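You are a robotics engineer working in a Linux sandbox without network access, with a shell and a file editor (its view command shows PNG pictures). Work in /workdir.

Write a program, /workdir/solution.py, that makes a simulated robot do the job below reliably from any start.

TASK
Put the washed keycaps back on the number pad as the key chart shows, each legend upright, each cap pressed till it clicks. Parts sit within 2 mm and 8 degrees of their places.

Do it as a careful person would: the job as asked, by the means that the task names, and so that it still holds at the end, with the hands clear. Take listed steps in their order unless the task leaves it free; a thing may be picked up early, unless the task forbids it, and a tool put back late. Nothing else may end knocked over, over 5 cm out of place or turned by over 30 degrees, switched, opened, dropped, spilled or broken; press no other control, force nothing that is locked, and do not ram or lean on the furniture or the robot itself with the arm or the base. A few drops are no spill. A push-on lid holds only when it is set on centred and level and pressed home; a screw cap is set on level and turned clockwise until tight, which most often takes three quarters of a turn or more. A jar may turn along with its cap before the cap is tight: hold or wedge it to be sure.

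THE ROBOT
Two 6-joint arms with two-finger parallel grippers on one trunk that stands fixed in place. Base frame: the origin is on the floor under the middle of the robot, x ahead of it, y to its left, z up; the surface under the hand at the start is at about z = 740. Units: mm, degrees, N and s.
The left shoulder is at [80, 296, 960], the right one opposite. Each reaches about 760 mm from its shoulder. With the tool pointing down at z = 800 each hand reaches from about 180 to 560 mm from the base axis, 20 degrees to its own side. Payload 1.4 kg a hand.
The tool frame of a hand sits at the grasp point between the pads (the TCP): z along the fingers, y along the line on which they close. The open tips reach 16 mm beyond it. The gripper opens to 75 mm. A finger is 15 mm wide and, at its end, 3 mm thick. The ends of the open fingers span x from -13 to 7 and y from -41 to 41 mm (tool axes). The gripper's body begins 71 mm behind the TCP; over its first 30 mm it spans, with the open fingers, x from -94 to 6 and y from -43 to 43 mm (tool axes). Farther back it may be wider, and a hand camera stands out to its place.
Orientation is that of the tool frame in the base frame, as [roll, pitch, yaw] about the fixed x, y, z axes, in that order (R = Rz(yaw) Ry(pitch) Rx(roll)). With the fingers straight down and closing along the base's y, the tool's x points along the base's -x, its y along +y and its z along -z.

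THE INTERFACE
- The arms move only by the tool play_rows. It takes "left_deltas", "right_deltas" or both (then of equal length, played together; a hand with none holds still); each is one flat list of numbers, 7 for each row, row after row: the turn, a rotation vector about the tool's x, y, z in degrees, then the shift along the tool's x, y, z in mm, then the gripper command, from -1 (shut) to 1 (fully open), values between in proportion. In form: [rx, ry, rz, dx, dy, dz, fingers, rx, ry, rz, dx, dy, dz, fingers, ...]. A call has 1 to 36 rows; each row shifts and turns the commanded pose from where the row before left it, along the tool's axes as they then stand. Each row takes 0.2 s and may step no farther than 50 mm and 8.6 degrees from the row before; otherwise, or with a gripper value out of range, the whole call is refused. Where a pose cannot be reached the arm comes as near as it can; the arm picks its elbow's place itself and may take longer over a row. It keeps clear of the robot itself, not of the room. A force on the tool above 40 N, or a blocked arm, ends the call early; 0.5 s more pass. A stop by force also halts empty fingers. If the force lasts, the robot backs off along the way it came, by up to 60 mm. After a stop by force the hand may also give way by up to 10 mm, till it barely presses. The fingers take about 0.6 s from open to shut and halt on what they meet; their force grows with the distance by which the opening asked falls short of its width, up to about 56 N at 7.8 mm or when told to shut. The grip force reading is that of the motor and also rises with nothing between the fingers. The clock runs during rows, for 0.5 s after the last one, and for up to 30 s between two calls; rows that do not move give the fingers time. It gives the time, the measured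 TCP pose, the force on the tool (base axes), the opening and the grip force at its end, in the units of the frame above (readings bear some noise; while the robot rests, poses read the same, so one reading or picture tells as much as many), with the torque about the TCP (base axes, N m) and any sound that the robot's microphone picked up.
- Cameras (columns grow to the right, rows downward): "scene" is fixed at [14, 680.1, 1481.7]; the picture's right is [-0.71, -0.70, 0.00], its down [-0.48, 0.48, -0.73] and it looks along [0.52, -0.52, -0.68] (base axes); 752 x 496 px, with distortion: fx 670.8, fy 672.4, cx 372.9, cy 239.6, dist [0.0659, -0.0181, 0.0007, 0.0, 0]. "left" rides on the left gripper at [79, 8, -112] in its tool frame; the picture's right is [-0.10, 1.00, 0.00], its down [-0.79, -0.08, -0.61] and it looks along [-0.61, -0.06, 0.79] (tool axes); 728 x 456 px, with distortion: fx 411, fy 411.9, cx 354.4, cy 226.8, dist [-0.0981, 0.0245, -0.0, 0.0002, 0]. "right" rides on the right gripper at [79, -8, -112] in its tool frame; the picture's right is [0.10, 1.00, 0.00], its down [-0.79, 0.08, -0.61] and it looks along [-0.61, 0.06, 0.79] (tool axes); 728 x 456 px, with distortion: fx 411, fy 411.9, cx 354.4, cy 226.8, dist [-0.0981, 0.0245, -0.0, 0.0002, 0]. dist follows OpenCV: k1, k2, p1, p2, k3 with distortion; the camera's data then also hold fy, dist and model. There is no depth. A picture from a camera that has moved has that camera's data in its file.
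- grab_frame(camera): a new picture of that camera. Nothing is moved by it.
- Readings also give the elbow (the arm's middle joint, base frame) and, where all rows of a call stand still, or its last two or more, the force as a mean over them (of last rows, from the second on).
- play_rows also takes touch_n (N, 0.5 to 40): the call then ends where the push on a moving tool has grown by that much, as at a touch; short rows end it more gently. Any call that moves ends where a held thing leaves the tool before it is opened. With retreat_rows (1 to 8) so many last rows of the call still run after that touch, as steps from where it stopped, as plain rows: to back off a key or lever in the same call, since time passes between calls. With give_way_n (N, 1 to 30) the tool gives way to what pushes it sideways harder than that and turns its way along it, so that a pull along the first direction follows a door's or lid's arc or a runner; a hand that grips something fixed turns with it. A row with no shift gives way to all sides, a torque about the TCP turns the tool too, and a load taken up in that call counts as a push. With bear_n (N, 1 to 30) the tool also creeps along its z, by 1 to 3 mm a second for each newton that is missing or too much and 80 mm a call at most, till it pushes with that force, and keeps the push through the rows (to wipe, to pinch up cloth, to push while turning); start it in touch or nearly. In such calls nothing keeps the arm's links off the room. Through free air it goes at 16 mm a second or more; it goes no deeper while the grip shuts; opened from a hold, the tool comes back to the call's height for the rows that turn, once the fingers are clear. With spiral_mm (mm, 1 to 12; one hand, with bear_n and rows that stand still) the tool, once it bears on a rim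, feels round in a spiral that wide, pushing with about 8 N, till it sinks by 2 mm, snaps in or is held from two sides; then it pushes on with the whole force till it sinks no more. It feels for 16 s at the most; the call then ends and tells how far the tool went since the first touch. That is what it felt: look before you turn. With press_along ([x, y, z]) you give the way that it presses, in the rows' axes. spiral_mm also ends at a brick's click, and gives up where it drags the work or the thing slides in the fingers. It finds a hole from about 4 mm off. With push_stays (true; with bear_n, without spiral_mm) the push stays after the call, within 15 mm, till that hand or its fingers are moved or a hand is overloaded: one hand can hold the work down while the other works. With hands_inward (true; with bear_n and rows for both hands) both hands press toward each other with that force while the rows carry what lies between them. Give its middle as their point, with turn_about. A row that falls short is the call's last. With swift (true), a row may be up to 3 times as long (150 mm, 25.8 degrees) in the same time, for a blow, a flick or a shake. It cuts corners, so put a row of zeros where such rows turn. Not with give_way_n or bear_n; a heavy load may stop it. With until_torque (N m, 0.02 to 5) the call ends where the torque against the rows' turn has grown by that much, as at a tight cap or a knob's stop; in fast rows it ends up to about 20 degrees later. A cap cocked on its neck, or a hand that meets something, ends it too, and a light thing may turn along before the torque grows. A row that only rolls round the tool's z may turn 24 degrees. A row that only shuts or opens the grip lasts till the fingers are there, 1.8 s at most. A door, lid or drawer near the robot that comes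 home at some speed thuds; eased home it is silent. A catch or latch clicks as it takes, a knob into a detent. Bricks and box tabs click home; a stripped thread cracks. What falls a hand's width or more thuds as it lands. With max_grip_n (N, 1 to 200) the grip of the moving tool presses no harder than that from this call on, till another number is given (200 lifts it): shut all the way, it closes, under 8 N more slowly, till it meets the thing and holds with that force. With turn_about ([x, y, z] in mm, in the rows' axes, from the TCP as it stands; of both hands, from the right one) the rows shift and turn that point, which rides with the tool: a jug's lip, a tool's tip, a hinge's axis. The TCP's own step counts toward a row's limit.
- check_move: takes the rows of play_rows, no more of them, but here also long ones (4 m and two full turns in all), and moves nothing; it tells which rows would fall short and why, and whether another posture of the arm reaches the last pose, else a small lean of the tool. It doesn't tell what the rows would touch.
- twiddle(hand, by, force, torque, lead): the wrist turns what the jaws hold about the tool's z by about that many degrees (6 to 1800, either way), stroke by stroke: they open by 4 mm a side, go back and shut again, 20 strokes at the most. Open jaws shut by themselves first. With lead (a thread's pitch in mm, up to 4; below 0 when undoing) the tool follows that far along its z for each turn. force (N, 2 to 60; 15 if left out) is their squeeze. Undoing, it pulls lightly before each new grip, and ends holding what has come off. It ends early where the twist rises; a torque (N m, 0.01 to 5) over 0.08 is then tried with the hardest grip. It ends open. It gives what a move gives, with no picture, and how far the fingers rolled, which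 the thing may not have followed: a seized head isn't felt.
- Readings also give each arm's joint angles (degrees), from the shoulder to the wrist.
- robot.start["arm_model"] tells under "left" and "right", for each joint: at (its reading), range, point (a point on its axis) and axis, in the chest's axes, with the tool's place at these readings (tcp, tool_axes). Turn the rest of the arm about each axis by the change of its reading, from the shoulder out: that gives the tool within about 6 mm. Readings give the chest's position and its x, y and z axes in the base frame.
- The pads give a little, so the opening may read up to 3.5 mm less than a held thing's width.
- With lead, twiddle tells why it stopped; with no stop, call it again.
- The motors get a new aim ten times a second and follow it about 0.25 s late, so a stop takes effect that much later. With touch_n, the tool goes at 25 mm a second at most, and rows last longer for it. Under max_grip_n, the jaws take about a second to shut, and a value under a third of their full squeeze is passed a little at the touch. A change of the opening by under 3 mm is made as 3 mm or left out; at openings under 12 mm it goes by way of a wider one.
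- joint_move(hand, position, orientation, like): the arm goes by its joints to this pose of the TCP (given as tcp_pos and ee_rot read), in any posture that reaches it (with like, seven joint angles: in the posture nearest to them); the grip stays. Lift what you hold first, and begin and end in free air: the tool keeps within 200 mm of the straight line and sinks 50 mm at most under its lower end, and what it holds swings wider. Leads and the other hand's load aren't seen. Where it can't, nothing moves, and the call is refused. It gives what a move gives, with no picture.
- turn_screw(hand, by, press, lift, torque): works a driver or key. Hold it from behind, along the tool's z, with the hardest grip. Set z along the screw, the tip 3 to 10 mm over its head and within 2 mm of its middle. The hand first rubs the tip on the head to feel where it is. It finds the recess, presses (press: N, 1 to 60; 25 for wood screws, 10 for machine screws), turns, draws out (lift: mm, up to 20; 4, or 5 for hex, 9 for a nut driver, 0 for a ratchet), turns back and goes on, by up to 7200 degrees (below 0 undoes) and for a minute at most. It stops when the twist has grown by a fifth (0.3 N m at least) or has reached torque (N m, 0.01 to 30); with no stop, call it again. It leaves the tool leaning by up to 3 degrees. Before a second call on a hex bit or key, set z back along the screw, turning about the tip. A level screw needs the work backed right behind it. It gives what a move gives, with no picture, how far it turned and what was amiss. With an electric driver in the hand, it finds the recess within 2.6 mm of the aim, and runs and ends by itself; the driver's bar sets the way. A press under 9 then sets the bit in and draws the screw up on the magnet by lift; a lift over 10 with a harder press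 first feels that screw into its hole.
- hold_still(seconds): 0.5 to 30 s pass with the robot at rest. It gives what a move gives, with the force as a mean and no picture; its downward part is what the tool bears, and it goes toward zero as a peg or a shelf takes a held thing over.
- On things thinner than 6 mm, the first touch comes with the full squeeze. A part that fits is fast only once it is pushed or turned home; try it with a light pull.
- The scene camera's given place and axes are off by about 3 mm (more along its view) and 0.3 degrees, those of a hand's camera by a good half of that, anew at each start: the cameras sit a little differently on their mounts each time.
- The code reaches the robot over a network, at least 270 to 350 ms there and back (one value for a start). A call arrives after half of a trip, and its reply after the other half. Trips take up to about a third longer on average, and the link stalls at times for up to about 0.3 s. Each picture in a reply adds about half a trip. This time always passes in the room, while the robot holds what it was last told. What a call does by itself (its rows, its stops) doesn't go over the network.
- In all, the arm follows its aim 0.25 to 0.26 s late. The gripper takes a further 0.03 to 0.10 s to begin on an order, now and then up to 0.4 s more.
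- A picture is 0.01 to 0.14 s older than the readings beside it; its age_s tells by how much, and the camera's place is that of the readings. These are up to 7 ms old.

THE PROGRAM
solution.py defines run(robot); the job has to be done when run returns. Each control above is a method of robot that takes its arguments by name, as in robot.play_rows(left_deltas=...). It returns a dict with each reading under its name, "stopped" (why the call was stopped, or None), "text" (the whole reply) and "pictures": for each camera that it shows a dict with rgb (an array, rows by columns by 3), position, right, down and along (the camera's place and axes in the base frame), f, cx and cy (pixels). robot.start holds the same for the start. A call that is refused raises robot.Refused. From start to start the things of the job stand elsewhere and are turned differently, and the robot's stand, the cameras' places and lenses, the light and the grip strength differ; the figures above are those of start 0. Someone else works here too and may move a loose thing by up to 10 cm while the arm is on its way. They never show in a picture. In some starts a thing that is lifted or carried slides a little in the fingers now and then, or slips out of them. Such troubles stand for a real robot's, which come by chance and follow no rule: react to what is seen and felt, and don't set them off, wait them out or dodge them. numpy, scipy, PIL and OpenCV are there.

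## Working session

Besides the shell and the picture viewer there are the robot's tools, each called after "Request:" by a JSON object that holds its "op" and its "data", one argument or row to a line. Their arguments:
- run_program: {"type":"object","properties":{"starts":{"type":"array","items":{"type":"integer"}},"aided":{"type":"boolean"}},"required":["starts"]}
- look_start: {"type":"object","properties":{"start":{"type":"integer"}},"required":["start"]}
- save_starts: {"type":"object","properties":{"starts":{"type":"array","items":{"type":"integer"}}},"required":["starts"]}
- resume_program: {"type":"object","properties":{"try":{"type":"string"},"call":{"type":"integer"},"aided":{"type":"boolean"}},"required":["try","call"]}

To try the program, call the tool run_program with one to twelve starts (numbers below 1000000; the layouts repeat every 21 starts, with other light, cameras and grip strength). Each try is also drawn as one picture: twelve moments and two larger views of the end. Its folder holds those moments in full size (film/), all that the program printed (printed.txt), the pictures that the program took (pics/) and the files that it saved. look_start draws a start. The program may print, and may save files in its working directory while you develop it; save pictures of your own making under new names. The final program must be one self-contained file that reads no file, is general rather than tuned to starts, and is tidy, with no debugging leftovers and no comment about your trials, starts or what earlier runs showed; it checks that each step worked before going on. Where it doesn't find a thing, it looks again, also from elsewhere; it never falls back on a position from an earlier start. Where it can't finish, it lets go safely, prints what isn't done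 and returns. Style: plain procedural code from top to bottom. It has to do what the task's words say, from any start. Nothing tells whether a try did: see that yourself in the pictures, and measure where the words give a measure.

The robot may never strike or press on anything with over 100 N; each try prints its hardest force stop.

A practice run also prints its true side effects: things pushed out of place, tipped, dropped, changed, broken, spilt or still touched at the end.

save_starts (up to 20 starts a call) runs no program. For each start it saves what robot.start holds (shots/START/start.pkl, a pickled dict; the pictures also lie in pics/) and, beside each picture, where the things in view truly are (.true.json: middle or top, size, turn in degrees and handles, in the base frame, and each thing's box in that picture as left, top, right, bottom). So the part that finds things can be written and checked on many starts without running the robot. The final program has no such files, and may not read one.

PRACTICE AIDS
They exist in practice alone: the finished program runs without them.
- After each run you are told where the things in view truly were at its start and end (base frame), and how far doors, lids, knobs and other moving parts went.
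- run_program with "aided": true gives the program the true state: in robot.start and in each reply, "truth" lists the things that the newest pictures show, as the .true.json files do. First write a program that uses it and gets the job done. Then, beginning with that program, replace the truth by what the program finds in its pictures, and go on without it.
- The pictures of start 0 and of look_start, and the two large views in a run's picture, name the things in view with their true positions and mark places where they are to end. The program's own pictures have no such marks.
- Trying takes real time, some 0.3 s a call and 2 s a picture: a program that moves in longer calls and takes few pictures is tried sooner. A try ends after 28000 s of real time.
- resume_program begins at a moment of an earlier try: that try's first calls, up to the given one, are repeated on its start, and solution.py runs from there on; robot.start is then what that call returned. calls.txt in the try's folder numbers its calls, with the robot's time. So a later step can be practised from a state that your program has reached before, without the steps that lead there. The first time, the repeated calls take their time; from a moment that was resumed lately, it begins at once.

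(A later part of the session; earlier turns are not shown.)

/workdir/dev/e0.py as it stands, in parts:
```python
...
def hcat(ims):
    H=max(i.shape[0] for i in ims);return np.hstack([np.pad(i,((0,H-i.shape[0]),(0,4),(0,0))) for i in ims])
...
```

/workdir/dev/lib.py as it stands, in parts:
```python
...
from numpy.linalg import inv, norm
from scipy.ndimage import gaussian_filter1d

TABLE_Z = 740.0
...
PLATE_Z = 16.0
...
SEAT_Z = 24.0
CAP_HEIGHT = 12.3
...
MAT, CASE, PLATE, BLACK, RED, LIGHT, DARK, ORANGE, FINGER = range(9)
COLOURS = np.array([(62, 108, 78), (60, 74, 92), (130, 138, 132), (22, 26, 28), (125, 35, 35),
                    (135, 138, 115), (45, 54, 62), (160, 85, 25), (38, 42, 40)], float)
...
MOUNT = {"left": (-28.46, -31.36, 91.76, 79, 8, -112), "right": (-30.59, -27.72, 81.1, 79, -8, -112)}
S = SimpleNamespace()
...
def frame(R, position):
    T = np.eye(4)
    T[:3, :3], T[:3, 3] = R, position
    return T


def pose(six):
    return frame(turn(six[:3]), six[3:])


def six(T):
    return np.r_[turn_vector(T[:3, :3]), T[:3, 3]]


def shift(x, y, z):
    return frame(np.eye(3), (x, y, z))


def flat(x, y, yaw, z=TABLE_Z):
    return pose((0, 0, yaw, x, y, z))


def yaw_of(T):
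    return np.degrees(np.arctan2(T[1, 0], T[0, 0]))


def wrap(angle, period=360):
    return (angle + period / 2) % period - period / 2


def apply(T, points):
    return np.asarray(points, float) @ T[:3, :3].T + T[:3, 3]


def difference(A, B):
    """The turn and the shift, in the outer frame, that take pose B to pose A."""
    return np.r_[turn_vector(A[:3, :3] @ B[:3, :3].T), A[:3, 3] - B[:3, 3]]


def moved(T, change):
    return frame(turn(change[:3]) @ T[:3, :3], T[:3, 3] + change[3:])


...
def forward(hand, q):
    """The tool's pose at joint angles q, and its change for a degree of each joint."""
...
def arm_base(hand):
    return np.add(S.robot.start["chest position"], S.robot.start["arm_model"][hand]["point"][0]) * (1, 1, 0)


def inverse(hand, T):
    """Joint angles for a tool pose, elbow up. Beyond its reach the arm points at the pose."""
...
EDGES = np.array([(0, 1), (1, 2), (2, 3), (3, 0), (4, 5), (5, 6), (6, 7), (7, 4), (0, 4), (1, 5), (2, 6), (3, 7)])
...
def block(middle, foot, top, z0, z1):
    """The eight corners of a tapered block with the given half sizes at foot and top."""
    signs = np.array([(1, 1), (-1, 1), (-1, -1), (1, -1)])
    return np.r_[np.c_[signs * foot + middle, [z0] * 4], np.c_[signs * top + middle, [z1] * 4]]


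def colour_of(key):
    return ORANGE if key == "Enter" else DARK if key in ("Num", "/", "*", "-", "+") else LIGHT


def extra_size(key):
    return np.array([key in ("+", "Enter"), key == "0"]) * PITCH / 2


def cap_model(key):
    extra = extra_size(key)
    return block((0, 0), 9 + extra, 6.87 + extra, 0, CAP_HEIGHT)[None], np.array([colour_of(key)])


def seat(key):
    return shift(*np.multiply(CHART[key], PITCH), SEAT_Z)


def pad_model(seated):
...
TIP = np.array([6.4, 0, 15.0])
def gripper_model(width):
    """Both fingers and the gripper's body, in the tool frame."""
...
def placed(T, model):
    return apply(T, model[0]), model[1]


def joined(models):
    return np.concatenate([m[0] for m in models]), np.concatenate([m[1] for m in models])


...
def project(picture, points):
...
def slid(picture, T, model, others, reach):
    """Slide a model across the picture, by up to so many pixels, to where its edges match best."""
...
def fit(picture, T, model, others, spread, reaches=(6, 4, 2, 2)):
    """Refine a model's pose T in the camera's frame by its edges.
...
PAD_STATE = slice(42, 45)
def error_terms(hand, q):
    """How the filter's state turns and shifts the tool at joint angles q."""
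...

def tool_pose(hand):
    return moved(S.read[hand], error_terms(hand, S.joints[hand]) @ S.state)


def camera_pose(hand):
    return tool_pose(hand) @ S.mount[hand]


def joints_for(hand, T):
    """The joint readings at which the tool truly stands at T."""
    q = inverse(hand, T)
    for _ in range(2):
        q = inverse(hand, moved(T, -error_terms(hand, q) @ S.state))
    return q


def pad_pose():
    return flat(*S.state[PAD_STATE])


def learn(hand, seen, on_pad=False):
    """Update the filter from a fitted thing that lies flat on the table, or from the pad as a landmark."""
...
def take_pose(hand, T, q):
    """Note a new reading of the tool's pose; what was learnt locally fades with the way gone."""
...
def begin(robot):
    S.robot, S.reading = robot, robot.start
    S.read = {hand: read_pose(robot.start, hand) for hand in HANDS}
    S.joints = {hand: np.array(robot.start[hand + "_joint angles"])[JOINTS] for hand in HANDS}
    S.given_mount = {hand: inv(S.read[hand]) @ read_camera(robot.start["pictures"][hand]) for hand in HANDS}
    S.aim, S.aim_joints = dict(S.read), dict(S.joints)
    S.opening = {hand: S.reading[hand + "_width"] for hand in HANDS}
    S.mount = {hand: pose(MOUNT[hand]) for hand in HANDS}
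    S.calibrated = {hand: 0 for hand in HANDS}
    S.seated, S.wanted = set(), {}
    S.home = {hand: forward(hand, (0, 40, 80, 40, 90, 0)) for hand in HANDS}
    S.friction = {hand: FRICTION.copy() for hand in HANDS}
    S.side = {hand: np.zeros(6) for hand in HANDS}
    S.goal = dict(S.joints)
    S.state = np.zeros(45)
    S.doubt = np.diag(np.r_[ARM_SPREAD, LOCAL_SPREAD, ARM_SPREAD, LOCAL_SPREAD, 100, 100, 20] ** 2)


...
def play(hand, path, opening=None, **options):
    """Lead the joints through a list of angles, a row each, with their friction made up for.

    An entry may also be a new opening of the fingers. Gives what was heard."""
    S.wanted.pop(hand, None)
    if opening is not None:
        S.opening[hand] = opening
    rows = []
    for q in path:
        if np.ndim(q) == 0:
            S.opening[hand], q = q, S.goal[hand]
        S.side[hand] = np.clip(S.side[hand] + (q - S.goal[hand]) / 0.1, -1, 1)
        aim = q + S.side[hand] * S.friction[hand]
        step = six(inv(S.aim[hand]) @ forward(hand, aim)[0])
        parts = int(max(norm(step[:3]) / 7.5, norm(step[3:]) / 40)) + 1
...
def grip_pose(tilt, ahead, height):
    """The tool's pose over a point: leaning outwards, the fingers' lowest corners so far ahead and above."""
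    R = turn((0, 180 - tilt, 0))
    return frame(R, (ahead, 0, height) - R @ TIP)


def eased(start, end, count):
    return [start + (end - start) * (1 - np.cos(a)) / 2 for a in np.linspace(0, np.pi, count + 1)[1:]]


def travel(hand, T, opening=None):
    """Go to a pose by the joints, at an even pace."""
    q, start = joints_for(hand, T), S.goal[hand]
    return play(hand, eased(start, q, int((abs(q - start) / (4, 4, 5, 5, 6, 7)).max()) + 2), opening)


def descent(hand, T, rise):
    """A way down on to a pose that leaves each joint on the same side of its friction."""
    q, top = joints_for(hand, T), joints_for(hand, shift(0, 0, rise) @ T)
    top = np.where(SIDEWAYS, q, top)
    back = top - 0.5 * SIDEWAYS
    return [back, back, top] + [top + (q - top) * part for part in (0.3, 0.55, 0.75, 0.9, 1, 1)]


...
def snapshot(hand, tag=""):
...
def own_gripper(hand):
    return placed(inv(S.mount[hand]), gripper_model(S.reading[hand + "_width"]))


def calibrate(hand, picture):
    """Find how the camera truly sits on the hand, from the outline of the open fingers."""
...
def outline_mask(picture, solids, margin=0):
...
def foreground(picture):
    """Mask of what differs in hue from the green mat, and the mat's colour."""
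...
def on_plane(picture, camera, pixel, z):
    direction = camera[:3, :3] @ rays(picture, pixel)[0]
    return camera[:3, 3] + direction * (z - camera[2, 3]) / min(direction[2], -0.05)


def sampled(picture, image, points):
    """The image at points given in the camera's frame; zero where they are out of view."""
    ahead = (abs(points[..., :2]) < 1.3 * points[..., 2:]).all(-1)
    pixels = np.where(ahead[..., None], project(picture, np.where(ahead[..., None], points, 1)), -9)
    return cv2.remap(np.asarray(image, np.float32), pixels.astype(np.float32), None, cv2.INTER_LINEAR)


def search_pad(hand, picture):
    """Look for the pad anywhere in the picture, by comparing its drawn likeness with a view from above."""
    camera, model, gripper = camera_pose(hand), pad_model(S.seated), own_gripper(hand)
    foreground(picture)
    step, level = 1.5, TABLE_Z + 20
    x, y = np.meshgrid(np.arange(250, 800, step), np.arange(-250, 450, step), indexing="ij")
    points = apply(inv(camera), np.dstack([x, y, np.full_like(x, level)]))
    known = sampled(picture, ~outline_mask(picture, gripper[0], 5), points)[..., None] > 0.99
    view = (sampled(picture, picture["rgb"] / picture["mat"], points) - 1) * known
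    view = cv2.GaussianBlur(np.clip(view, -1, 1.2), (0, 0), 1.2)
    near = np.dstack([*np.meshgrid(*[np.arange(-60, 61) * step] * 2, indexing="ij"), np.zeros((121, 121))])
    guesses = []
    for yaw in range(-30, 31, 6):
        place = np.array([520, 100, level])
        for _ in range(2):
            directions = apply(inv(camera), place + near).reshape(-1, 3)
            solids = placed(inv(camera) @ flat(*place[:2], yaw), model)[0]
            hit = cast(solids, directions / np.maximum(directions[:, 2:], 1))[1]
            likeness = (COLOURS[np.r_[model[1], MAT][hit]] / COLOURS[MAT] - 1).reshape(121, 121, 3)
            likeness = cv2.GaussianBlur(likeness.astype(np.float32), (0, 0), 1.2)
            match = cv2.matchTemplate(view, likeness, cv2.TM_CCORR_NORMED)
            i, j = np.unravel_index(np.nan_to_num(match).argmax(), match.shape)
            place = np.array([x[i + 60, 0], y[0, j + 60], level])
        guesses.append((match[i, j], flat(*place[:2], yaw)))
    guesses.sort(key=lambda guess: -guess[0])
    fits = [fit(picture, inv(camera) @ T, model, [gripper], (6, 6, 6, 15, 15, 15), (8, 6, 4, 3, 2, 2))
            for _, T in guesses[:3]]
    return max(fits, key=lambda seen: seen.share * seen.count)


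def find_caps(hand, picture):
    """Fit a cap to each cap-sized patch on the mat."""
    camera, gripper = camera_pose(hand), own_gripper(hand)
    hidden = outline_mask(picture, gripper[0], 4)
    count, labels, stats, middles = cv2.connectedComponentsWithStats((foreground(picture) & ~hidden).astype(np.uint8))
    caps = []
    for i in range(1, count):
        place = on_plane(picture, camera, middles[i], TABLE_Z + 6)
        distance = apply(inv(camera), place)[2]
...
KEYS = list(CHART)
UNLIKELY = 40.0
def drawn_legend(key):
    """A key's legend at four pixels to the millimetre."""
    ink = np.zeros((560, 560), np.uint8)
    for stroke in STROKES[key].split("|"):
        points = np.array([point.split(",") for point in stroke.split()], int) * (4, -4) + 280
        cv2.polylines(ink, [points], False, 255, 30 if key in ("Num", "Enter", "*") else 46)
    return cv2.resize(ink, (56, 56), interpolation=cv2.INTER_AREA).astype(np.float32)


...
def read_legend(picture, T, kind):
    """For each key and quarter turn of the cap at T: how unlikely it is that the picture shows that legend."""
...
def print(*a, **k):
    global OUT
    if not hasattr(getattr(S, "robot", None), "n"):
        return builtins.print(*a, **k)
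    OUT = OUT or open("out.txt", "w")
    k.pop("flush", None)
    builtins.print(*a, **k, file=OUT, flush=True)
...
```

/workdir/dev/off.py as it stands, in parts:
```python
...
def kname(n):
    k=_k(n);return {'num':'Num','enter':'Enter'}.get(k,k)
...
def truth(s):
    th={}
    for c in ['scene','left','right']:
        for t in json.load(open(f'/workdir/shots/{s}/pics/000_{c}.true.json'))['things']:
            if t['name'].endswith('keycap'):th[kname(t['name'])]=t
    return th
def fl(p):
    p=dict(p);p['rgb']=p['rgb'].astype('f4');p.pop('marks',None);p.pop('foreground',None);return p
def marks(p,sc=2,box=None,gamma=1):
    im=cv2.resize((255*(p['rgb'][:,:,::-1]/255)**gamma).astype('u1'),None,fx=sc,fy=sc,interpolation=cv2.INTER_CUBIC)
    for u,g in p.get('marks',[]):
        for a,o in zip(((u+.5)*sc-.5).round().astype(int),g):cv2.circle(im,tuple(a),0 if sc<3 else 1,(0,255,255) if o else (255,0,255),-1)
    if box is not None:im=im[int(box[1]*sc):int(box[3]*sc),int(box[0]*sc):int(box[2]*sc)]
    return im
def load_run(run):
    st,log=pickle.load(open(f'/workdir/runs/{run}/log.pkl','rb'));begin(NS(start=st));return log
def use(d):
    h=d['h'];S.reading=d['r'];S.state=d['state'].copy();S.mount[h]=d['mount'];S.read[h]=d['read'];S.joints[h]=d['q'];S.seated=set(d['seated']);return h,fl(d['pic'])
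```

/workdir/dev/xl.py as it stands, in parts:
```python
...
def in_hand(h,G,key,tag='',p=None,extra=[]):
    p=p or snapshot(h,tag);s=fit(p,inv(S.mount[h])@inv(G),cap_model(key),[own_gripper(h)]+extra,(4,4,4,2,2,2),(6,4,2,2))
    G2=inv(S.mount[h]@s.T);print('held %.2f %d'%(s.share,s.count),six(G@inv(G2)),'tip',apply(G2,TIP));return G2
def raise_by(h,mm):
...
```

View /workdir/dev/v.png

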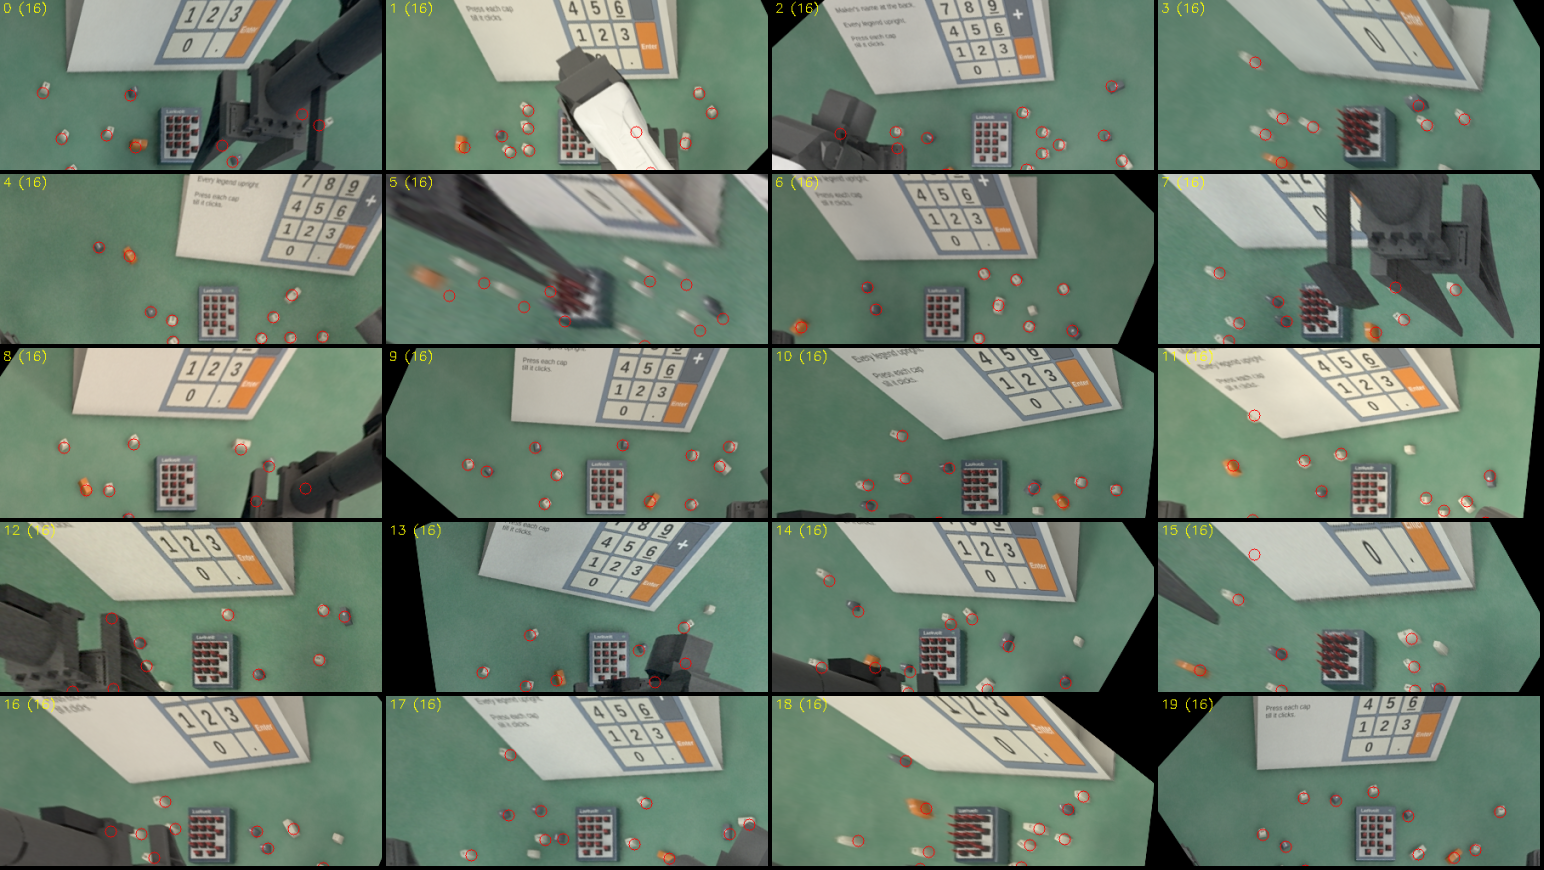

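```bash
cd /workdir; python3 - <<'E'
import re
s=open('src/d_see.py').read()
i=s.index('def find_caps')
s=s[:i]+'''def fit_patch(picture, camera, patch, hidden, front):
    """Fit a cap to a patch of the picture that is of about a cap's size."""
    middle = np.argwhere(patch).mean(0)[::-1]
    place = on_plane(picture, camera, middle, TABLE_Z + 6)
    red, green, blue = np.median(picture["rgb"][patch], axis=0) / picture["mat"] * COLOURS[MAT]
    kinds = ["Enter"] if red > 1.4 * green else ["1", "0"] if red + green > 1.25 * blue + 55 else ["-", "+"]
    tries, size = [], patch.sum()
    for kind in kinds:
        for yaw in range(0, 180 if extra_size(kind).any() else 90, 10):
            T = flat(*place[:2], yaw)
            hull = cv2.convexHull(project(picture, apply(inv(camera) @ T, cap_model(kind)[0][0])).astype(np.float32))
            moments = cv2.moments(hull)
            centre = np.array([moments["m10"], moments["m01"]]) / moments["m00"]
            T[:2, 3] += (place - on_plane(picture, camera, centre, TABLE_Z + 6))[:2]
            drawn = np.zeros(patch.shape, np.uint8)
            cv2.fillConvexPoly(drawn, ((hull + middle - centre) * 16).astype(np.int32), 1, shift=4)
            both = drawn[patch].sum()
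            tries.append((both / (size + drawn[~hidden].sum() - both), kind, T))
    overlap, kind, T = max(tries, key=lambda t: t[0])
    seen = fit(picture, inv(camera) @ T, cap_model(kind), front, (1.5, 1.5, 10, 5, 5, 5), (4, 3, 2, 2))
    seen.kind, seen.overlap = kind, overlap
    return seen


def find_caps(hand, picture, front):
    """Fit a cap to each cap-sized patch on the mat; front lists the models of what else is in view."""
    camera, hidden = camera_pose(hand), outline_mask(picture, joined(front)[0], 4)
    rim = np.pad(hidden[3:-3, 3:-3], 3, constant_values=True)
    rim = cv2.dilate(rim.astype(np.uint8), np.ones((3, 3), np.uint8)) > 0
    count, labels, stats, middles = cv2.connectedComponentsWithStats((foreground(picture) & ~hidden).astype(np.uint8))
    found = []
    for i in range(1, count):
        distance = apply(inv(camera), on_plane(picture, camera, middles[i], TABLE_Z + 6))[2]
        if 150 < stats[i, 4] * (distance / picture["f"]) ** 2 < 1500 and distance < 450:
            seen = fit_patch(picture, camera, labels == i, hidden, front)
            seen.whole = not rim[labels == i].any() and seen.overlap > 0.7 and seen.share > 0.7
            if seen.overlap > 0.55 and seen.share > 0.5:
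                found.append(seen)
    return found


'''
open('src/d_see.py','w').write(s)
s=open('src/c_motion.py').read()
i=s.index('def travel');j=s.index('def descent')
s=s[:i]+s[j:]
s=s.replace('''    S.seated, S.wanted = set(), {}
''','''    S.seated, S.wanted, S.caps, S.held, S.pad_found = set(), {}, [], None, False
    S.bare, S.parked = np.zeros(MAP.shape[:2], bool), set()
''')
s=s.replace('''def tool_pose(hand):''','''def pose_at(hand, q):
    """Where the tool truly stands at the joint readings q."""
    return moved(forward(hand, q)[0], error_terms(hand, q) @ S.state)


def tool_pose(hand):''')
s=s.replace('''    S.wanted.pop(hand, None)
    if opening''','''    S.wanted.pop(hand, None)
    S.parked.discard(hand)
    if opening''')
open('src/c_motion.py','w').write(s)
s=open('src/e_legend.py').read()
s=s.replace('''    return cv2.resize(ink, (56, 56), interpolation=cv2.INTER_AREA).astype(np.float32)''','''    ink = cv2.resize(ink, (56, 56), interpolation=cv2.INTER_AREA).astype(np.float32)
    return (ink + ink[::-1, ::-1]) / 2 if key == "0" else ink''')
open('src/e_legend.py','w').write(s)
E
cat > src/f_world.py <<'E'
# ---------------------------------------------------------------- keeping track of the things

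CELL = 2.5
MAP = np.dstack(np.meshgrid(np.arange(50, 950, CELL), np.arange(-600, 750, CELL), TABLE_Z, indexing="ij"))


def in_view(picture, points, hidden=None):
    """The share of these points, given in the camera's frame, that the picture shows."""
    shown = np.ones(picture["rgb"].shape[:2]) if hidden is None else ~hidden
    return sampled(picture, shown, points.reshape(1, -1, 3)).mean()


def see_pad(hand, picture, front):
    """Fit the pad where it is expected or, failing that, wherever it is. Gives its pose in the camera's frame."""
    model, T = pad_model(S.seated), inv(camera_pose(hand)) @ pad_pose()
    good = lambda seen: seen.share > 0.7 and seen.count > 200
    if S.pad_found:
        shown = in_view(picture, apply(T, [seat(key)[:3, 3] for key in KEYS]), outline_mask(picture, joined(front)[0]))
        if shown < 0.3 or T[2, 3] > 420:
            return None
        seen = fit(picture, slid(picture, T, model, front, 30), model, front, (3, 3, 3, 8, 8, 8))
        print("      pad %.2f %d shown %.1f" % (seen.share, seen.count, shown), difference(camera_pose(hand) @ seen.T, pad_pose()))  #DEV
        if good(seen):
            S.doubt[PAD_STATE, PAD_STATE] += np.diag(np.square([0.3, 0.3, 0.15]))
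            learn(hand, seen, on_pad=True)
            return seen.T
        if shown < 0.7:
            return None
    seen = search_pad(hand, picture, front)
    print("      search %.2f %d" % (seen.share, seen.count), six(camera_pose(hand) @ seen.T))  #DEV
    if not good(seen):
        return None
    T = camera_pose(hand) @ seen.T
    S.state[PAD_STATE], S.pad_found = (T[0, 3], T[1, 3], yaw_of(T)), True
    S.doubt[PAD_STATE, PAD_STATE] += np.diag(np.square([50, 50, 20]))
    learn(hand, seen, on_pad=True)
    return seen.T


def add_reading(cap, picture, T, hidden):
    """Read the legend of a cap that stands at T in the camera's frame, if its top is in plain view."""
    face = apply(T, [(x, y, CAP_HEIGHT) for x in (-5, 0, 5) for y in (-5, 0, 5)])
    if in_view(picture, face, hidden) > 0.99:
        total = np.minimum(cap.doubt, 0.75 * UNLIKELY) + read_legend(picture, T, cap.kind)
        cap.doubt = total - total.min()


def note_cap(hand, picture, seen, hidden):
    """Enter a fitted cap in the list of loose caps."""
    T, distance = camera_pose(hand) @ seen.T, norm(seen.T[:3, 3]) + (0 if seen.whole else 300)
    cap = min(S.caps, key=lambda cap: norm(cap.T[:2, 3] - T[:2, 3]), default=None)
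    if cap is not None and norm(cap.T[:2, 3] - T[:2, 3]) < 22:
        twist = wrap(yaw_of(T) - yaw_of(cap.T), 180 if extra_size(cap.kind).any() else 90)
        if seen.kind != cap.kind or abs(twist) > 20:
            if distance > max(cap.distance, 220):
                return
            S.caps = [other for other in S.caps if other is not cap]
            cap = None
    else:
        cap = None
    if cap is None:
        doubt = np.array([[10.0 * (colour_of(key) != colour_of(seen.kind))] * 4 for key in KEYS])
        cap, twist = SimpleNamespace(T=T, kind=seen.kind, doubt=doubt, distance=np.inf, handled=0), 0
        S.caps.append(cap)
    yaw = yaw_of(cap.T) + twist
    if distance < cap.distance + 60 or distance < 220:
        cap.T, cap.distance = flat(*T[:2, 3], yaw), distance
    cap.seen = seen.T @ flat(0, 0, round(wrap(yaw - yaw_of(T)) / 90) * 90, 0)
    if seen.whole:
        add_reading(cap, picture, cap.seen, hidden)


def see_caps(hand, picture, front):
    """Find the loose caps in a picture, and forget those whose places are bare."""
    found, to_camera = find_caps(hand, picture, front), inv(camera_pose(hand))
    hidden = outline_mask(picture, joined(front)[0])
    for cap in S.caps:
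        cap.seen, T, model = None, to_camera @ cap.T, cap_model(cap.kind)
        near = [seen for seen in found if norm(seen.T[:3, 3] - T[:3, 3]) < 22]
        if cap.distance > 450 or T[2, 3] > 250 or any(seen.whole for seen in near):
            continue
        if in_view(picture, apply(T, model[0][0, 4:])) > 0.99:
            others = front + [placed(to_camera @ other.T, cap_model(other.kind)) for other in S.caps
                              if other is not cap and norm(other.T - cap.T) < 60]
            seen = fit(picture, slid(picture, T, model, others, 18), model, others, (1.5, 1.5, 6, 4, 4, 4), (4, 3, 2, 2))
            if seen.share > 0.75 and seen.count > 25:
                seen.kind, seen.whole = cap.kind, True
                found = [other for other in found if not any(other is same for same in near)] + [seen]
    for seen in found:
        if seen.whole and seen.share > 0.8:
            learn(hand, seen)
    for seen in found:
        note_cap(hand, picture, seen, hidden)
    bare, to_camera = ~foreground(picture) & ~hidden, inv(camera_pose(hand))
    around = block((0, 0), 7, 4, 0, CAP_HEIGHT)
    S.caps = [cap for cap in S.caps
              if cap.seen is not None or in_view(picture, apply(to_camera @ cap.T, around), ~bare) < 0.95]
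    points = apply(to_camera, MAP)
    S.bare |= (sampled(picture, bare, points) > 0.99) & (points[..., 2] < 600)


def see_held(hand, picture):
    """Measure how the cap sits between the fingers, and read its legend."""
    cap, front = S.held, [own_gripper(hand)]
    model, T = cap_model(cap.kind), inv(cap.grip @ S.mount[hand])
    seen = fit(picture, slid(picture, T, model, front, 9), model, front, (5, 5, 5, 2, 2, 2))
    print("      held %.2f %d" % (seen.share, seen.count), six(cap.grip @ S.mount[hand] @ seen.T), "tip", apply(inv(S.mount[hand] @ seen.T), TIP))  #DEV
    cap.seen = seen.T if seen.share > 0.6 else None
    if cap.seen is not None:
        cap.grip = inv(S.mount[hand] @ seen.T)
        add_reading(cap, picture, seen.T, outline_mask(picture, front[0][0]))


def look(hand):
    """Take a picture and bring all that is known up to date."""
    picture = snapshot(hand)
    if S.reading[hand + "_width"] > 70:
        calibrate(hand, picture)
    front = [own_gripper(hand)]
    if S.held is not None:
        see_held(hand, picture)
        front.append(placed(inv(S.held.grip @ S.mount[hand]), cap_model(S.held.kind)))
    S.pad_seen = see_pad(hand, picture, front)
    if S.pad_found:
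        front.append(placed(inv(camera_pose(hand)) @ pad_pose(), pad_model(S.seated)))
    see_caps(hand, picture, front)
    return picture


def name_caps():
    """Give each cap, loose or held, the key that fits best with all the legends read."""
    caps = S.caps + ([] if S.held is None else [S.held])
    keys = [key for key in KEYS if key not in S.seated]
    for cap in caps:
        cap.key = None
    if caps and keys:
        doubts = [[cap.doubt[KEYS.index(key)].min() + cap.distance / 200 for key in keys] for cap in caps]
        for i, j in zip(*linear_sum_assignment(doubts)):
            caps[i].key = keys[j]


def upright_turns(cap):
    """The turns about its own axis after which the cap's frame may point to the top of its legend."""
    doubt = cap.doubt[KEYS.index(cap.key)]
    return [90 * quarter for quarter in np.argsort(doubt) if doubt[quarter] < doubt.min() + 6]


def is_sure(cap):
    others = [cap.doubt[i].min() for i, key in enumerate(KEYS) if key != cap.key and key not in S.seated]
    turns = upright_turns(cap)
    return (cap.doubt[KEYS.index(cap.key)].min() + 12 < min(others, default=UNLIKELY)
            and (len(turns) == 1 or cap.key in ("0", "/", "+", "-")))


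E
cat > src/g_plan.py <<'E'
# ---------------------------------------------------------------- planning

JOINT_LOW = np.array([-100, -60, 24, -82, 25, -112])
JOINT_HIGH = np.array([100, 112, 165, 82, 155, 112])
GRIP_HEIGHT = 9.0
WALL = 1000


def cells(points):
    return np.clip(((points[..., :2] - MAP[0, 0, :2]) / CELL).round().astype(int), 0, np.array(MAP.shape[:2]) - 1)


def obstacles(margin, without=None):
    """A map of how high things stand on the table. Wide areas at the back where no mat was seen count as walls."""
    heights, pad = np.zeros(MAP.shape[:2], np.float32), pad_pose()
    unseen = ~S.bare & (apply(inv(pad), MAP)[..., 0] > 75) & (MAP[..., 0] > 590)
    walls = cv2.morphologyEx(unseen.astype(np.uint8), cv2.MORPH_OPEN, np.ones((25, 25), np.uint8))
    solids = [apply(cap.T, cap_model(cap.kind)[0][0]) for cap in S.caps if cap is not without]
    solids += [apply(pad, block((5, 0), (63, 47), (63, 47), 0, PLATE_Z)),
               apply(pad, block((0, 0), (48, 38), (48, 38), 0, SEAT_Z + CAP_HEIGHT))]
    for solid in solids:
        cv2.fillConvexPoly(heights, cells(solid[:4])[:, ::-1].astype(np.int32), solid[4, 2] - TABLE_Z)
    disc = lambda radius: cv2.getStructuringElement(cv2.MORPH_ELLIPSE, (2 * round(radius / CELL) + 1,) * 2)
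    return cv2.dilate(heights, disc(margin)), cv2.dilate(walls, disc(12))


def along_edges(solids):
    solids = np.asarray(solids)
    parts = np.linspace(0, 1, 6)[:, None, None, None]
    return (solids[:, EDGES[:, 0]] * parts + solids[:, EDGES[:, 1]] * (1 - parts)).reshape(-1, 3)


def hand_points(hand, opening):
    """Points on the fingers, the gripper's body, the wrist and the camera, in the tool frame."""
    return along_edges([*gripper_model(opening)[0], block((-44, 0), 36, 36, -190, -85),
                        apply(pose(MOUNT[hand]), block((0, 0), 23, 23, -25, 2))])


def clearance(points, room):
    """How far the lowest of these points stays above what is under it. The wall at the back leans away."""
    heights, walls = room
    above = points[:, 2] - TABLE_Z
    if walls[tuple(cells(points - np.outer(above, (0.25, 0, 0))).T)].any():
        return -WALL
    return (above - heights[tuple(cells(points).T)]).min()


def strain(hand, T):
    """How awkward the arm's posture is with the tool at T; infinite where it cannot get there."""
    q = inverse(hand, T)
    if (q > JOINT_LOW - 15).all() and (q < JOINT_HIGH + 15).all():
        q = joints_for(hand, T)
    if (q < JOINT_LOW).any() or (q > JOINT_HIGH).any():
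        return np.inf
    return (q[5] / 90) ** 2 + ((q[4] - 90) / 45) ** 2 + (max(55 - q[2], 0) / 12) ** 2 + (max(abs(q[3]) - 60, 0) / 20) ** 2


def wide_opening(cap, turned):
    return 35 + 2 * extra_size(cap.kind)[int(turned % 180 == 0)]


def seating_grips(key):
    """The hands and tilts with which a cap can be set on this key's stem, and the strain of each."""
    grips = {(hand, tilt): strain(hand, pad_pose() @ seat(key) @ grip_pose(tilt, 0, GRIP_HEIGHT)) + abs(tilt - 28) / 10
             for hand in HANDS for tilt in (20, 24, 28, 32, 36)}
    return {grip: cost for grip, cost in grips.items() if cost < np.inf}


def grasps(cap, T, room, choices):
    """Those of the choices of hand, turn and tilt by which the cap, standing at T, can be taken; easiest first."""
    found = []
    for (hand, turned, tilt), cost in choices.items():
        grip = flat(0, 0, turned, 0) @ grip_pose(tilt, 0, GRIP_HEIGHT)
        cost += strain(hand, T @ grip)
        if cost < np.inf and clearance(apply(T @ grip, hand_points(hand, wide_opening(cap, turned))), room) > 4:
            found.append(SimpleNamespace(cost=cost, hand=hand, turned=turned, tilt=tilt, grip=grip))
    return sorted(found, key=lambda grasp: grasp.cost)


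def direct_choices(cap):
    return {(hand, turned, tilt): cost for (hand, tilt), cost in seating_grips(cap.key).items()
            for turned in upright_turns(cap)}


def set_down_place(cap, hand, grip, room):
    """A free place and turn for a cap held with this grip, from which it can best be taken to its stem."""
    seating = seating_grips(cap.key)
    if not seating:
        return np.inf, None
    placer, tilt = min(seating, key=seating.get)
    turned = upright_turns(cap)[0]
    next_grip = flat(0, 0, turned, 0) @ grip_pose(tilt, 0, GRIP_HEIGHT)
    free = cv2.distanceTransform((room[0] == 0).astype(np.uint8), cv2.DIST_L2, 3) * CELL
    spots = [(x, y) for x in range(330, 500, 30) for y in range(-120, 440, 30)]
    way = lambda spot: (norm(spot - cap.T[:2, 3]) + norm(spot - pad_pose()[:2, 3])) / 200
    wide = lambda spot: free[tuple(cells(spot))] - extra_size(cap.kind).max()
    options = []
    for spot in np.array(spots, float):
        for yaw in range(0, 360, 20) if wide(spot) > 20 else ():
            T = flat(*spot, yaw)
            q, then = inverse(hand, T @ grip), inverse(placer, T @ next_grip)
            if (q > JOINT_LOW + 5).all() and (q < JOINT_HIGH - 5).all():
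                beyond = np.maximum(JOINT_LOW + 10 - then, then - JOINT_HIGH + 10).max()
                options.append(((q[5] / 90) ** 2 + (then[5] / 90) ** 2 + (max(60 - min(q[2], then[2]), 0) / 12) ** 2
                                + way(spot) + max(35 - wide(spot), 0) / 8 + (10 if beyond > 0 else 0), T))
    best = np.inf, None
    for cost, T in sorted(options, key=lambda option: option[0])[:150]:
        if cost > best[0]:
            break
        if strain(hand, T @ grip) < np.inf and clearance(apply(T @ grip, hand_points(hand, 54)), room) > 2:
            cost += 0 if grasps(cap, T, room, {(placer, turned, tilt): 0}) else 10
            best = min(best, (cost, T), key=lambda option: option[0])
    return best


def best_grasp(cap):
    """The grasp that takes the cap straight to its stem or, failing that, to a better place on the mat."""
    room = obstacles(4, cap)
    options = grasps(cap, cap.T, room, direct_choices(cap))[:1]
    if options and options[0].cost < 6:
        return options[0]
    for hand in HANDS:
        for turned in (0, 90, 180, 270):
            choices = {(hand, turned, tilt): 3 + abs(tilt - 22) / 15 for tilt in (12, 20, 28, 35, 41, 45, 48)}
            for grasp in grasps(cap, cap.T, room, choices)[:1]:
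                grasp.cost += set_down_place(cap, hand, grasp.grip, room)[0]
                options.append(grasp)
    return min((grasp for grasp in options if grasp.cost < np.inf), key=lambda grasp: grasp.cost, default=None)


def way_to(hand, T):
    """Joint angles that lead to a pose over all obstacles, drawing the hand in where the wall is near."""
    ends, room = [S.goal[hand], joints_for(hand, T)], obstacles(14)
    points = hand_points(hand, S.opening[hand] or S.reading[hand + "_width"])
    if S.held is not None:
        points = np.r_[points, along_edges(apply(inv(S.held.grip), cap_model(S.held.kind)[0]))]
    for radius in (np.inf, 540, 470, 400):
        stops = list(ends)
        for q in ends:
            tool = pose_at(hand, q)
            out = (tool[:3, 3] - arm_base(hand)) * (1, 1, 0)
            if norm(out) > radius:
                stops.insert(-1, joints_for(hand, shift(*out * (radius / norm(out) - 1)) @ tool))
        path = stops[:1]
        for start, end in zip(stops, stops[1:]):
            path += eased(start, end, int((abs(end - start) / (4, 4, 5, 5, 6, 7)).max()) + 2)
        gaps = np.array([clearance(apply(pose_at(hand, q), points), room) for q in path])
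        if gaps[1:-1].min() > -WALL:
            break
    lifts = maximum_filter1d(np.where(gaps > -WALL, np.maximum(12 - gaps, 0), 0), 5)
    path = [q + (0, lift / forward(hand, q)[1][5, 1], 0, 0, 0, 0) for q, lift in zip(path, lifts)]
    return path + ends[1:]


def travel(hand, T, opening=None):
    """Bring a hand to a pose, with the other one out of the way."""
    for other in set(HANDS) - {hand} - S.parked:
        park(other)
    play(hand, way_to(hand, T), opening)


def over_table(hand, heading, radius, tilt, height):
    return flat(*arm_base(hand)[:2], heading) @ shift(radius, 0, 0) @ grip_pose(tilt, 0, height)


def park(hand):
    play(hand, way_to(hand, over_table(hand, 35 if hand == "left" else -35, 280, 0, 200)))
    S.parked.add(hand)


E
sed -i 's/^from scipy.ndimage import gaussian_filter1d/from scipy.ndimage import gaussian_filter1d, maximum_filter1d\nfrom scipy.optimize import linear_sum_assignment/' src/a_geom.py
python3 - <<'E'
s=open('/workdir/src/d_see.py').read()
s=s.replace('def search_pad(hand, picture):','def search_pad(hand, picture, front):')
s=s.replace('camera, model, gripper = camera_pose(hand), pad_model(S.seated), own_gripper(hand)','camera, model = camera_pose(hand), pad_model(S.seated)')
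s=s.replace('~outline_mask(picture, gripper[0], 5)','~outline_mask(picture, joined(front)[0], 5)').replace('model, [gripper], (6, 6, 6, 15','model, front, (6, 6, 6, 15')
open('/workdir/src/d_see.py','w').write(s)
E
bash dev/build.sh
cat > dev/p1.py <<'E'
from off import *
import lib
# replay survey pictures through look()
for run in sys.argv[1:]:
    log=load_run(run);th={}
    for d in log:
        for t in d['truth']:
            if 'keycap' in t['name']:th[kname(t['name'])]=t
    lib.print=lambda *a,**k:None
    t0=time.time()
    for d in log:
        if d['tag']!='survey':continue
        h=d['h'];S.reading=d['r']
        def snap(h,d=d):
            take_pose(h,d['read'],d['q']);return fl(d['pic'])
        lib.snapshot=snap;look(h)
    name_caps();print(run,len(th),len(S.caps),time.time()-t0,S.state[PAD_STATE])
    for c in S.caps:
        k=min(th,key=lambda k:norm(th[k]['centre'][:2]-c.T[:2,3]))
        t0=time.time();g=best_grasp(c) if c.key else None
        print('  ',k,c.key,c.kind,'d %.0f'%c.distance,c.T[:2,3]-th[k]['centre'][:2],c.key and ['%.0f'%wrap(yaw_of(c.T)+t-th[k]['yaw']-90) for t in upright_turns(c)],c.key and is_sure(c),g and (g.hand,g.turned,g.tilt,round(g.cost,1)),'%.1fs'%(time.time()-t0))
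    H,W=obstacles(4);im=np.dstack([S.bare*80,np.clip(H*6,0,255),W*200]).astype('u1')[::-1,::-1];cv2.imwrite('dev/m%s.png'%run[-2:],im)
cv2.imwrite('dev/v.png',hcat([cv2.imread('dev/m%s.png'%r[-2:]) for r in sys.argv[1:]]))
E
rm -f dev/v.png; python3 dev/p1.py 015_start15 015_start14 015_start3
```

```text
015_start15 17 18 5.043519973754883 [521.98  98.1   -0.47]
   5 5 1 d 343 [ 1.12 15.81] ['-0'] True ('right', 90, 20, 5.0) 0.6s
   7 7 1 d 258 [-0.33 -1.72] ['-1'] True ('left', 0, 20, 5.3) 0.3s
   3 3 1 d 266 [-2.45 -1.78] ['-1'] True ('right', 0, 20, 4.7) 0.5s
   1 1 1 d 280 [ 0.59 11.43] ['0'] True ('right', 270, 20, 5.4) 0.9s
   9 9 1 d 245 [-2.23 -1.03] ['0'] True ('right', 90, 20, 4.5) 0.6s
   - - - d 308 [-2.73 -1.94] ['1'] True ('right', 90, 20, 5.6) 0.7s
   0 0 0 d 359 [ 2.54 -0.08] ['1', '-179'] True ('right', 0, 36, 2.3) 0.0s
   * * - d 246 [-0.12 -2.55] ['-1'] True ('left', 0, 20, 4.9) 0.3s
   8 8 1 d 351 [-0.3  -5.71] ['-1'] True ('left', 0, 41, 6.9) 0.2s
   Enter Enter Enter d 322 [ 1.28 -2.34] ['-1'] True ('left', 270, 20, 5.7) 0.3s
   / / - d 439 [-4.09 -5.76] ['174', '-6'] False None 0.0s
   Num Num - d 561 [-0.34  1.88] ['88', '178', '-92', '-2'] False ('left', 270, 28, 0.3) 0.0s
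   2 2 1 d 262 [-0.77  2.02] ['-3'] True ('left', 0, 28, 1.7) 0.0s
   6 6 1 d 306 [2.75 2.  ] ['-1'] True ('left', 270, 28, 5.3) 0.2s
   4 4 1 d 293 [1.58 1.95] ['-1'] True ('left', 270, 20, 5.3) 0.2s
   + + + d 301 [ 1.   10.54] ['-0'] True ('right', 0, 36, 2.2) 0.0s
   6 None 1 d 787 [ 23.2  -16.94] None None None 0.0s
   . . 1 d 305 [2.3  0.58] ['-0'] True ('right', 270, 32, 1.2) 0.0s
015_start14 17 17 5.139999628067017 [521.8  148.37  -0.61]
   9 9 1 d 258 [-2.25 -0.38] ['-1'] True ('left', 270, 28, 0.1) 0.0s
   5 5 1 d 284 [-3.38  0.8 ] ['-0'] True ('left', 0, 28, 0.6) 0.0s
   Num Num - d 357 [ 0.42 -1.25] ['-0'] True ('left', 270, 20, 6.1) 0.5s
   0 0 0 d 283 [-3.19 -0.6 ] ['179', '-1'] True ('left', 0, 28, 1.2) 0.0s
   7 7 1 d 315 [-1.24 -4.37] ['-3'] True ('left', 0, 35, 6.3) 0.2s
   + + + d 302 [-3.29 -1.39] ['-0'] True ('right', 270, 35, 8.0) 0.4s
   2 2 1 d 381 [-2.13 -2.31] ['-1'] True None 0.0s
   - - - d 296 [-6.43 -1.87] ['1'] True ('left', 270, 36, 1.1) 0.0s
   / / - d 331 [-1.1  -2.94] ['179', '-1'] True ('left', 0, 32, 0.7) 0.0s
   1 1 1 d 387 [ 3.95 -3.5 ] ['2'] False None 0.0s
   6 6 1 d 313 [ 1.48 -1.29] ['-0'] True ('left', 0, 20, 5.8) 0.3s
   Enter Enter Enter d 274 [-0.54 -1.52] ['-1'] True ('left', 270, 20, 5.3) 0.3s
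   4 4 1 d 264 [-3.07  2.43] ['-1'] True ('left', 180, 20, 5.7) 0.8s
   8 8 1 d 285 [0.68 2.99] ['-1'] True ('left', 0, 28, 0.9) 0.0s
   3 3 1 d 281 [-0.08  2.68] ['-2'] True ('left', 0, 28, 1.6) 0.0s
   * * - d 280 [-1.18  1.58] ['-2'] True ('left', 270, 20, 5.2) 0.6s
   . . 1 d 279 [-1.59 -1.58] ['-1'] True ('right', 0, 20, 5.6) 0.3s
015_start3 16 18 5.505826234817505 [524.06  50.89  -0.09]
   Enter Enter Enter d 259 [2.88 1.23] ['-0'] True ('left', 0, 28, 1.2) 0.0s
   Num Num - d 367 [1.52 0.02] ['-1'] True ('left', 270, 28, 1.0) 0.0s
   9 9 1 d 313 [1.19 1.13] ['1'] True ('left', 270, 28, 0.2) 0.0s
   / / - d 331 [0.73 1.77] ['1', '-179'] True ('left', 270, 28, 0.2) 0.0s
   5 5 1 d 262 [-0.46  1.84] ['-2'] True ('left', 0, 28, 0.8) 0.0s
   4 4 1 d 309 [3.05 1.58] ['-2'] True ('left', 270, 20, 6.0) 0.3s
   3 3 1 d 262 [3.63 2.09] ['0'] True ('left', 0, 20, 5.6) 0.3s
   0 0 0 d 294 [-0.77  2.1 ] ['180', '-0'] True ('right', 0, 28, 0.8) 0.0s
   - - - d 279 [3.15 2.77] ['-3'] True ('right', 90, 32, 5.0) 0.0s
   - . 1 d 296 [ 39.98 -63.45] ['-68'] True ('right', 90, 28, 0.8) 0.0s
   2 2 1 d 360 [-1.39  0.93] ['-0'] True ('right', 0, 32, 1.4) 0.0s
   + + + d 355 [0.82 0.36] ['-1'] True ('right', 270, 35, 5.2) 0.1s
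   1 1 1 d 287 [2.11 2.2 ] ['-0'] True ('left', 0, 28, 0.1) 0.0s
   6 6 1 d 387 [1.06 4.1 ] ['-4', '176'] False ('left', 270, 45, 6.9) 0.2s
   8 8 1 d 310 [-2.44  0.95] ['0'] True ('left', 270, 28, 1.4) 0.0s
   1 None 0 d 792 [  7.99 378.08] None None None 0.0s
   7 7 1 d 282 [0.97 0.33] ['0'] True ('right', 0, 28, 5.6) 0.3s
   7 * 0 d 774 [ 135.61 -374.76] ['27', '117', '-153', '-63'] False None 0.0s
```

View /workdir/dev/v.png

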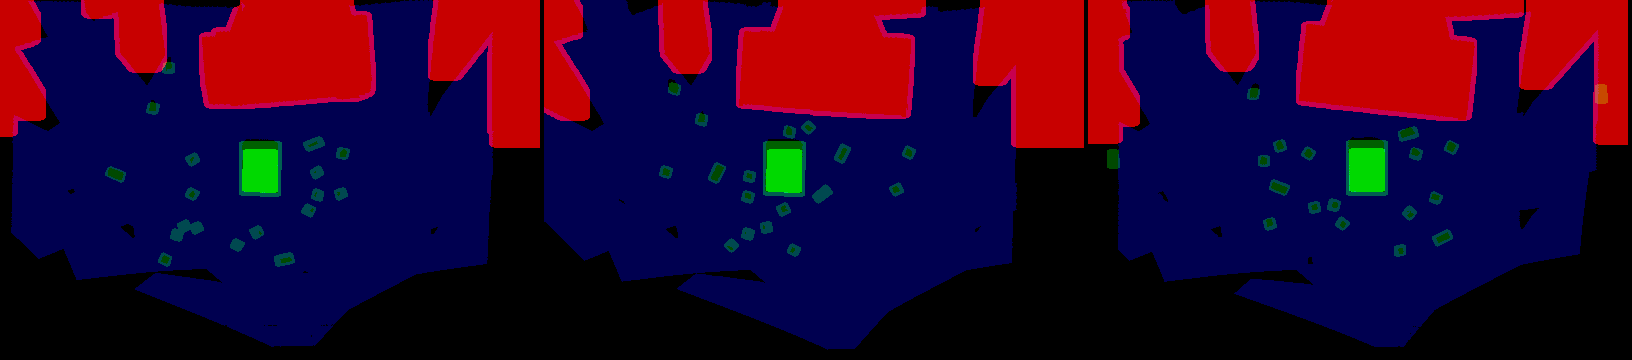

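```bash
cd /workdir; cat > dev/p2.py <<'E'
from off import *
th=truth(3);print(th.get('*'))
log=load_run('015_start3');ims=[]
for i,d in enumerate(log):
    if d['tag']!='survey':continue
    h,p=use(d);P=apply(inv(camera_pose(h)),th['*']['centre']);u=project(p,P)
    if P[2]>0 and abs(P[:2]).max()<P[2]*1.1 and 0<u[0]<728 and 0<u[1]<456:
        print(i,u,P[2]);f=foreground(p);im=marks(p,1,None,.7);im[cv2.morphologyEx(f.astype('u1'),cv2.MORPH_GRADIENT,np.ones((2,2)))>0]=(0,255,255);cv2.circle(im,tuple(u.astype(int)),25,(0,0,255));ims.append(im)
cv2.imwrite('dev/v.png',hcat(ims[:3]))
E
rm -f dev/v.png; python3 dev/p2.py
```

```text
{'name': 'star keycap', 'centre': [298.0, 193.0, 746.0], 'size': [18.0, 18.0, 12.0], 'yaw': 87.0, 'tilt': 0, 'foot_top_z': [740.0, 752.0], 'box': [605, 103, 633, 127]}
6 [100.19  40.66] 230.62662490403716
7 [441.94  75.2 ] 232.71399982104003
18 [576.73 414.56] 340.7799628964956
19 [726.25 228.21] 287.9338636519811
```

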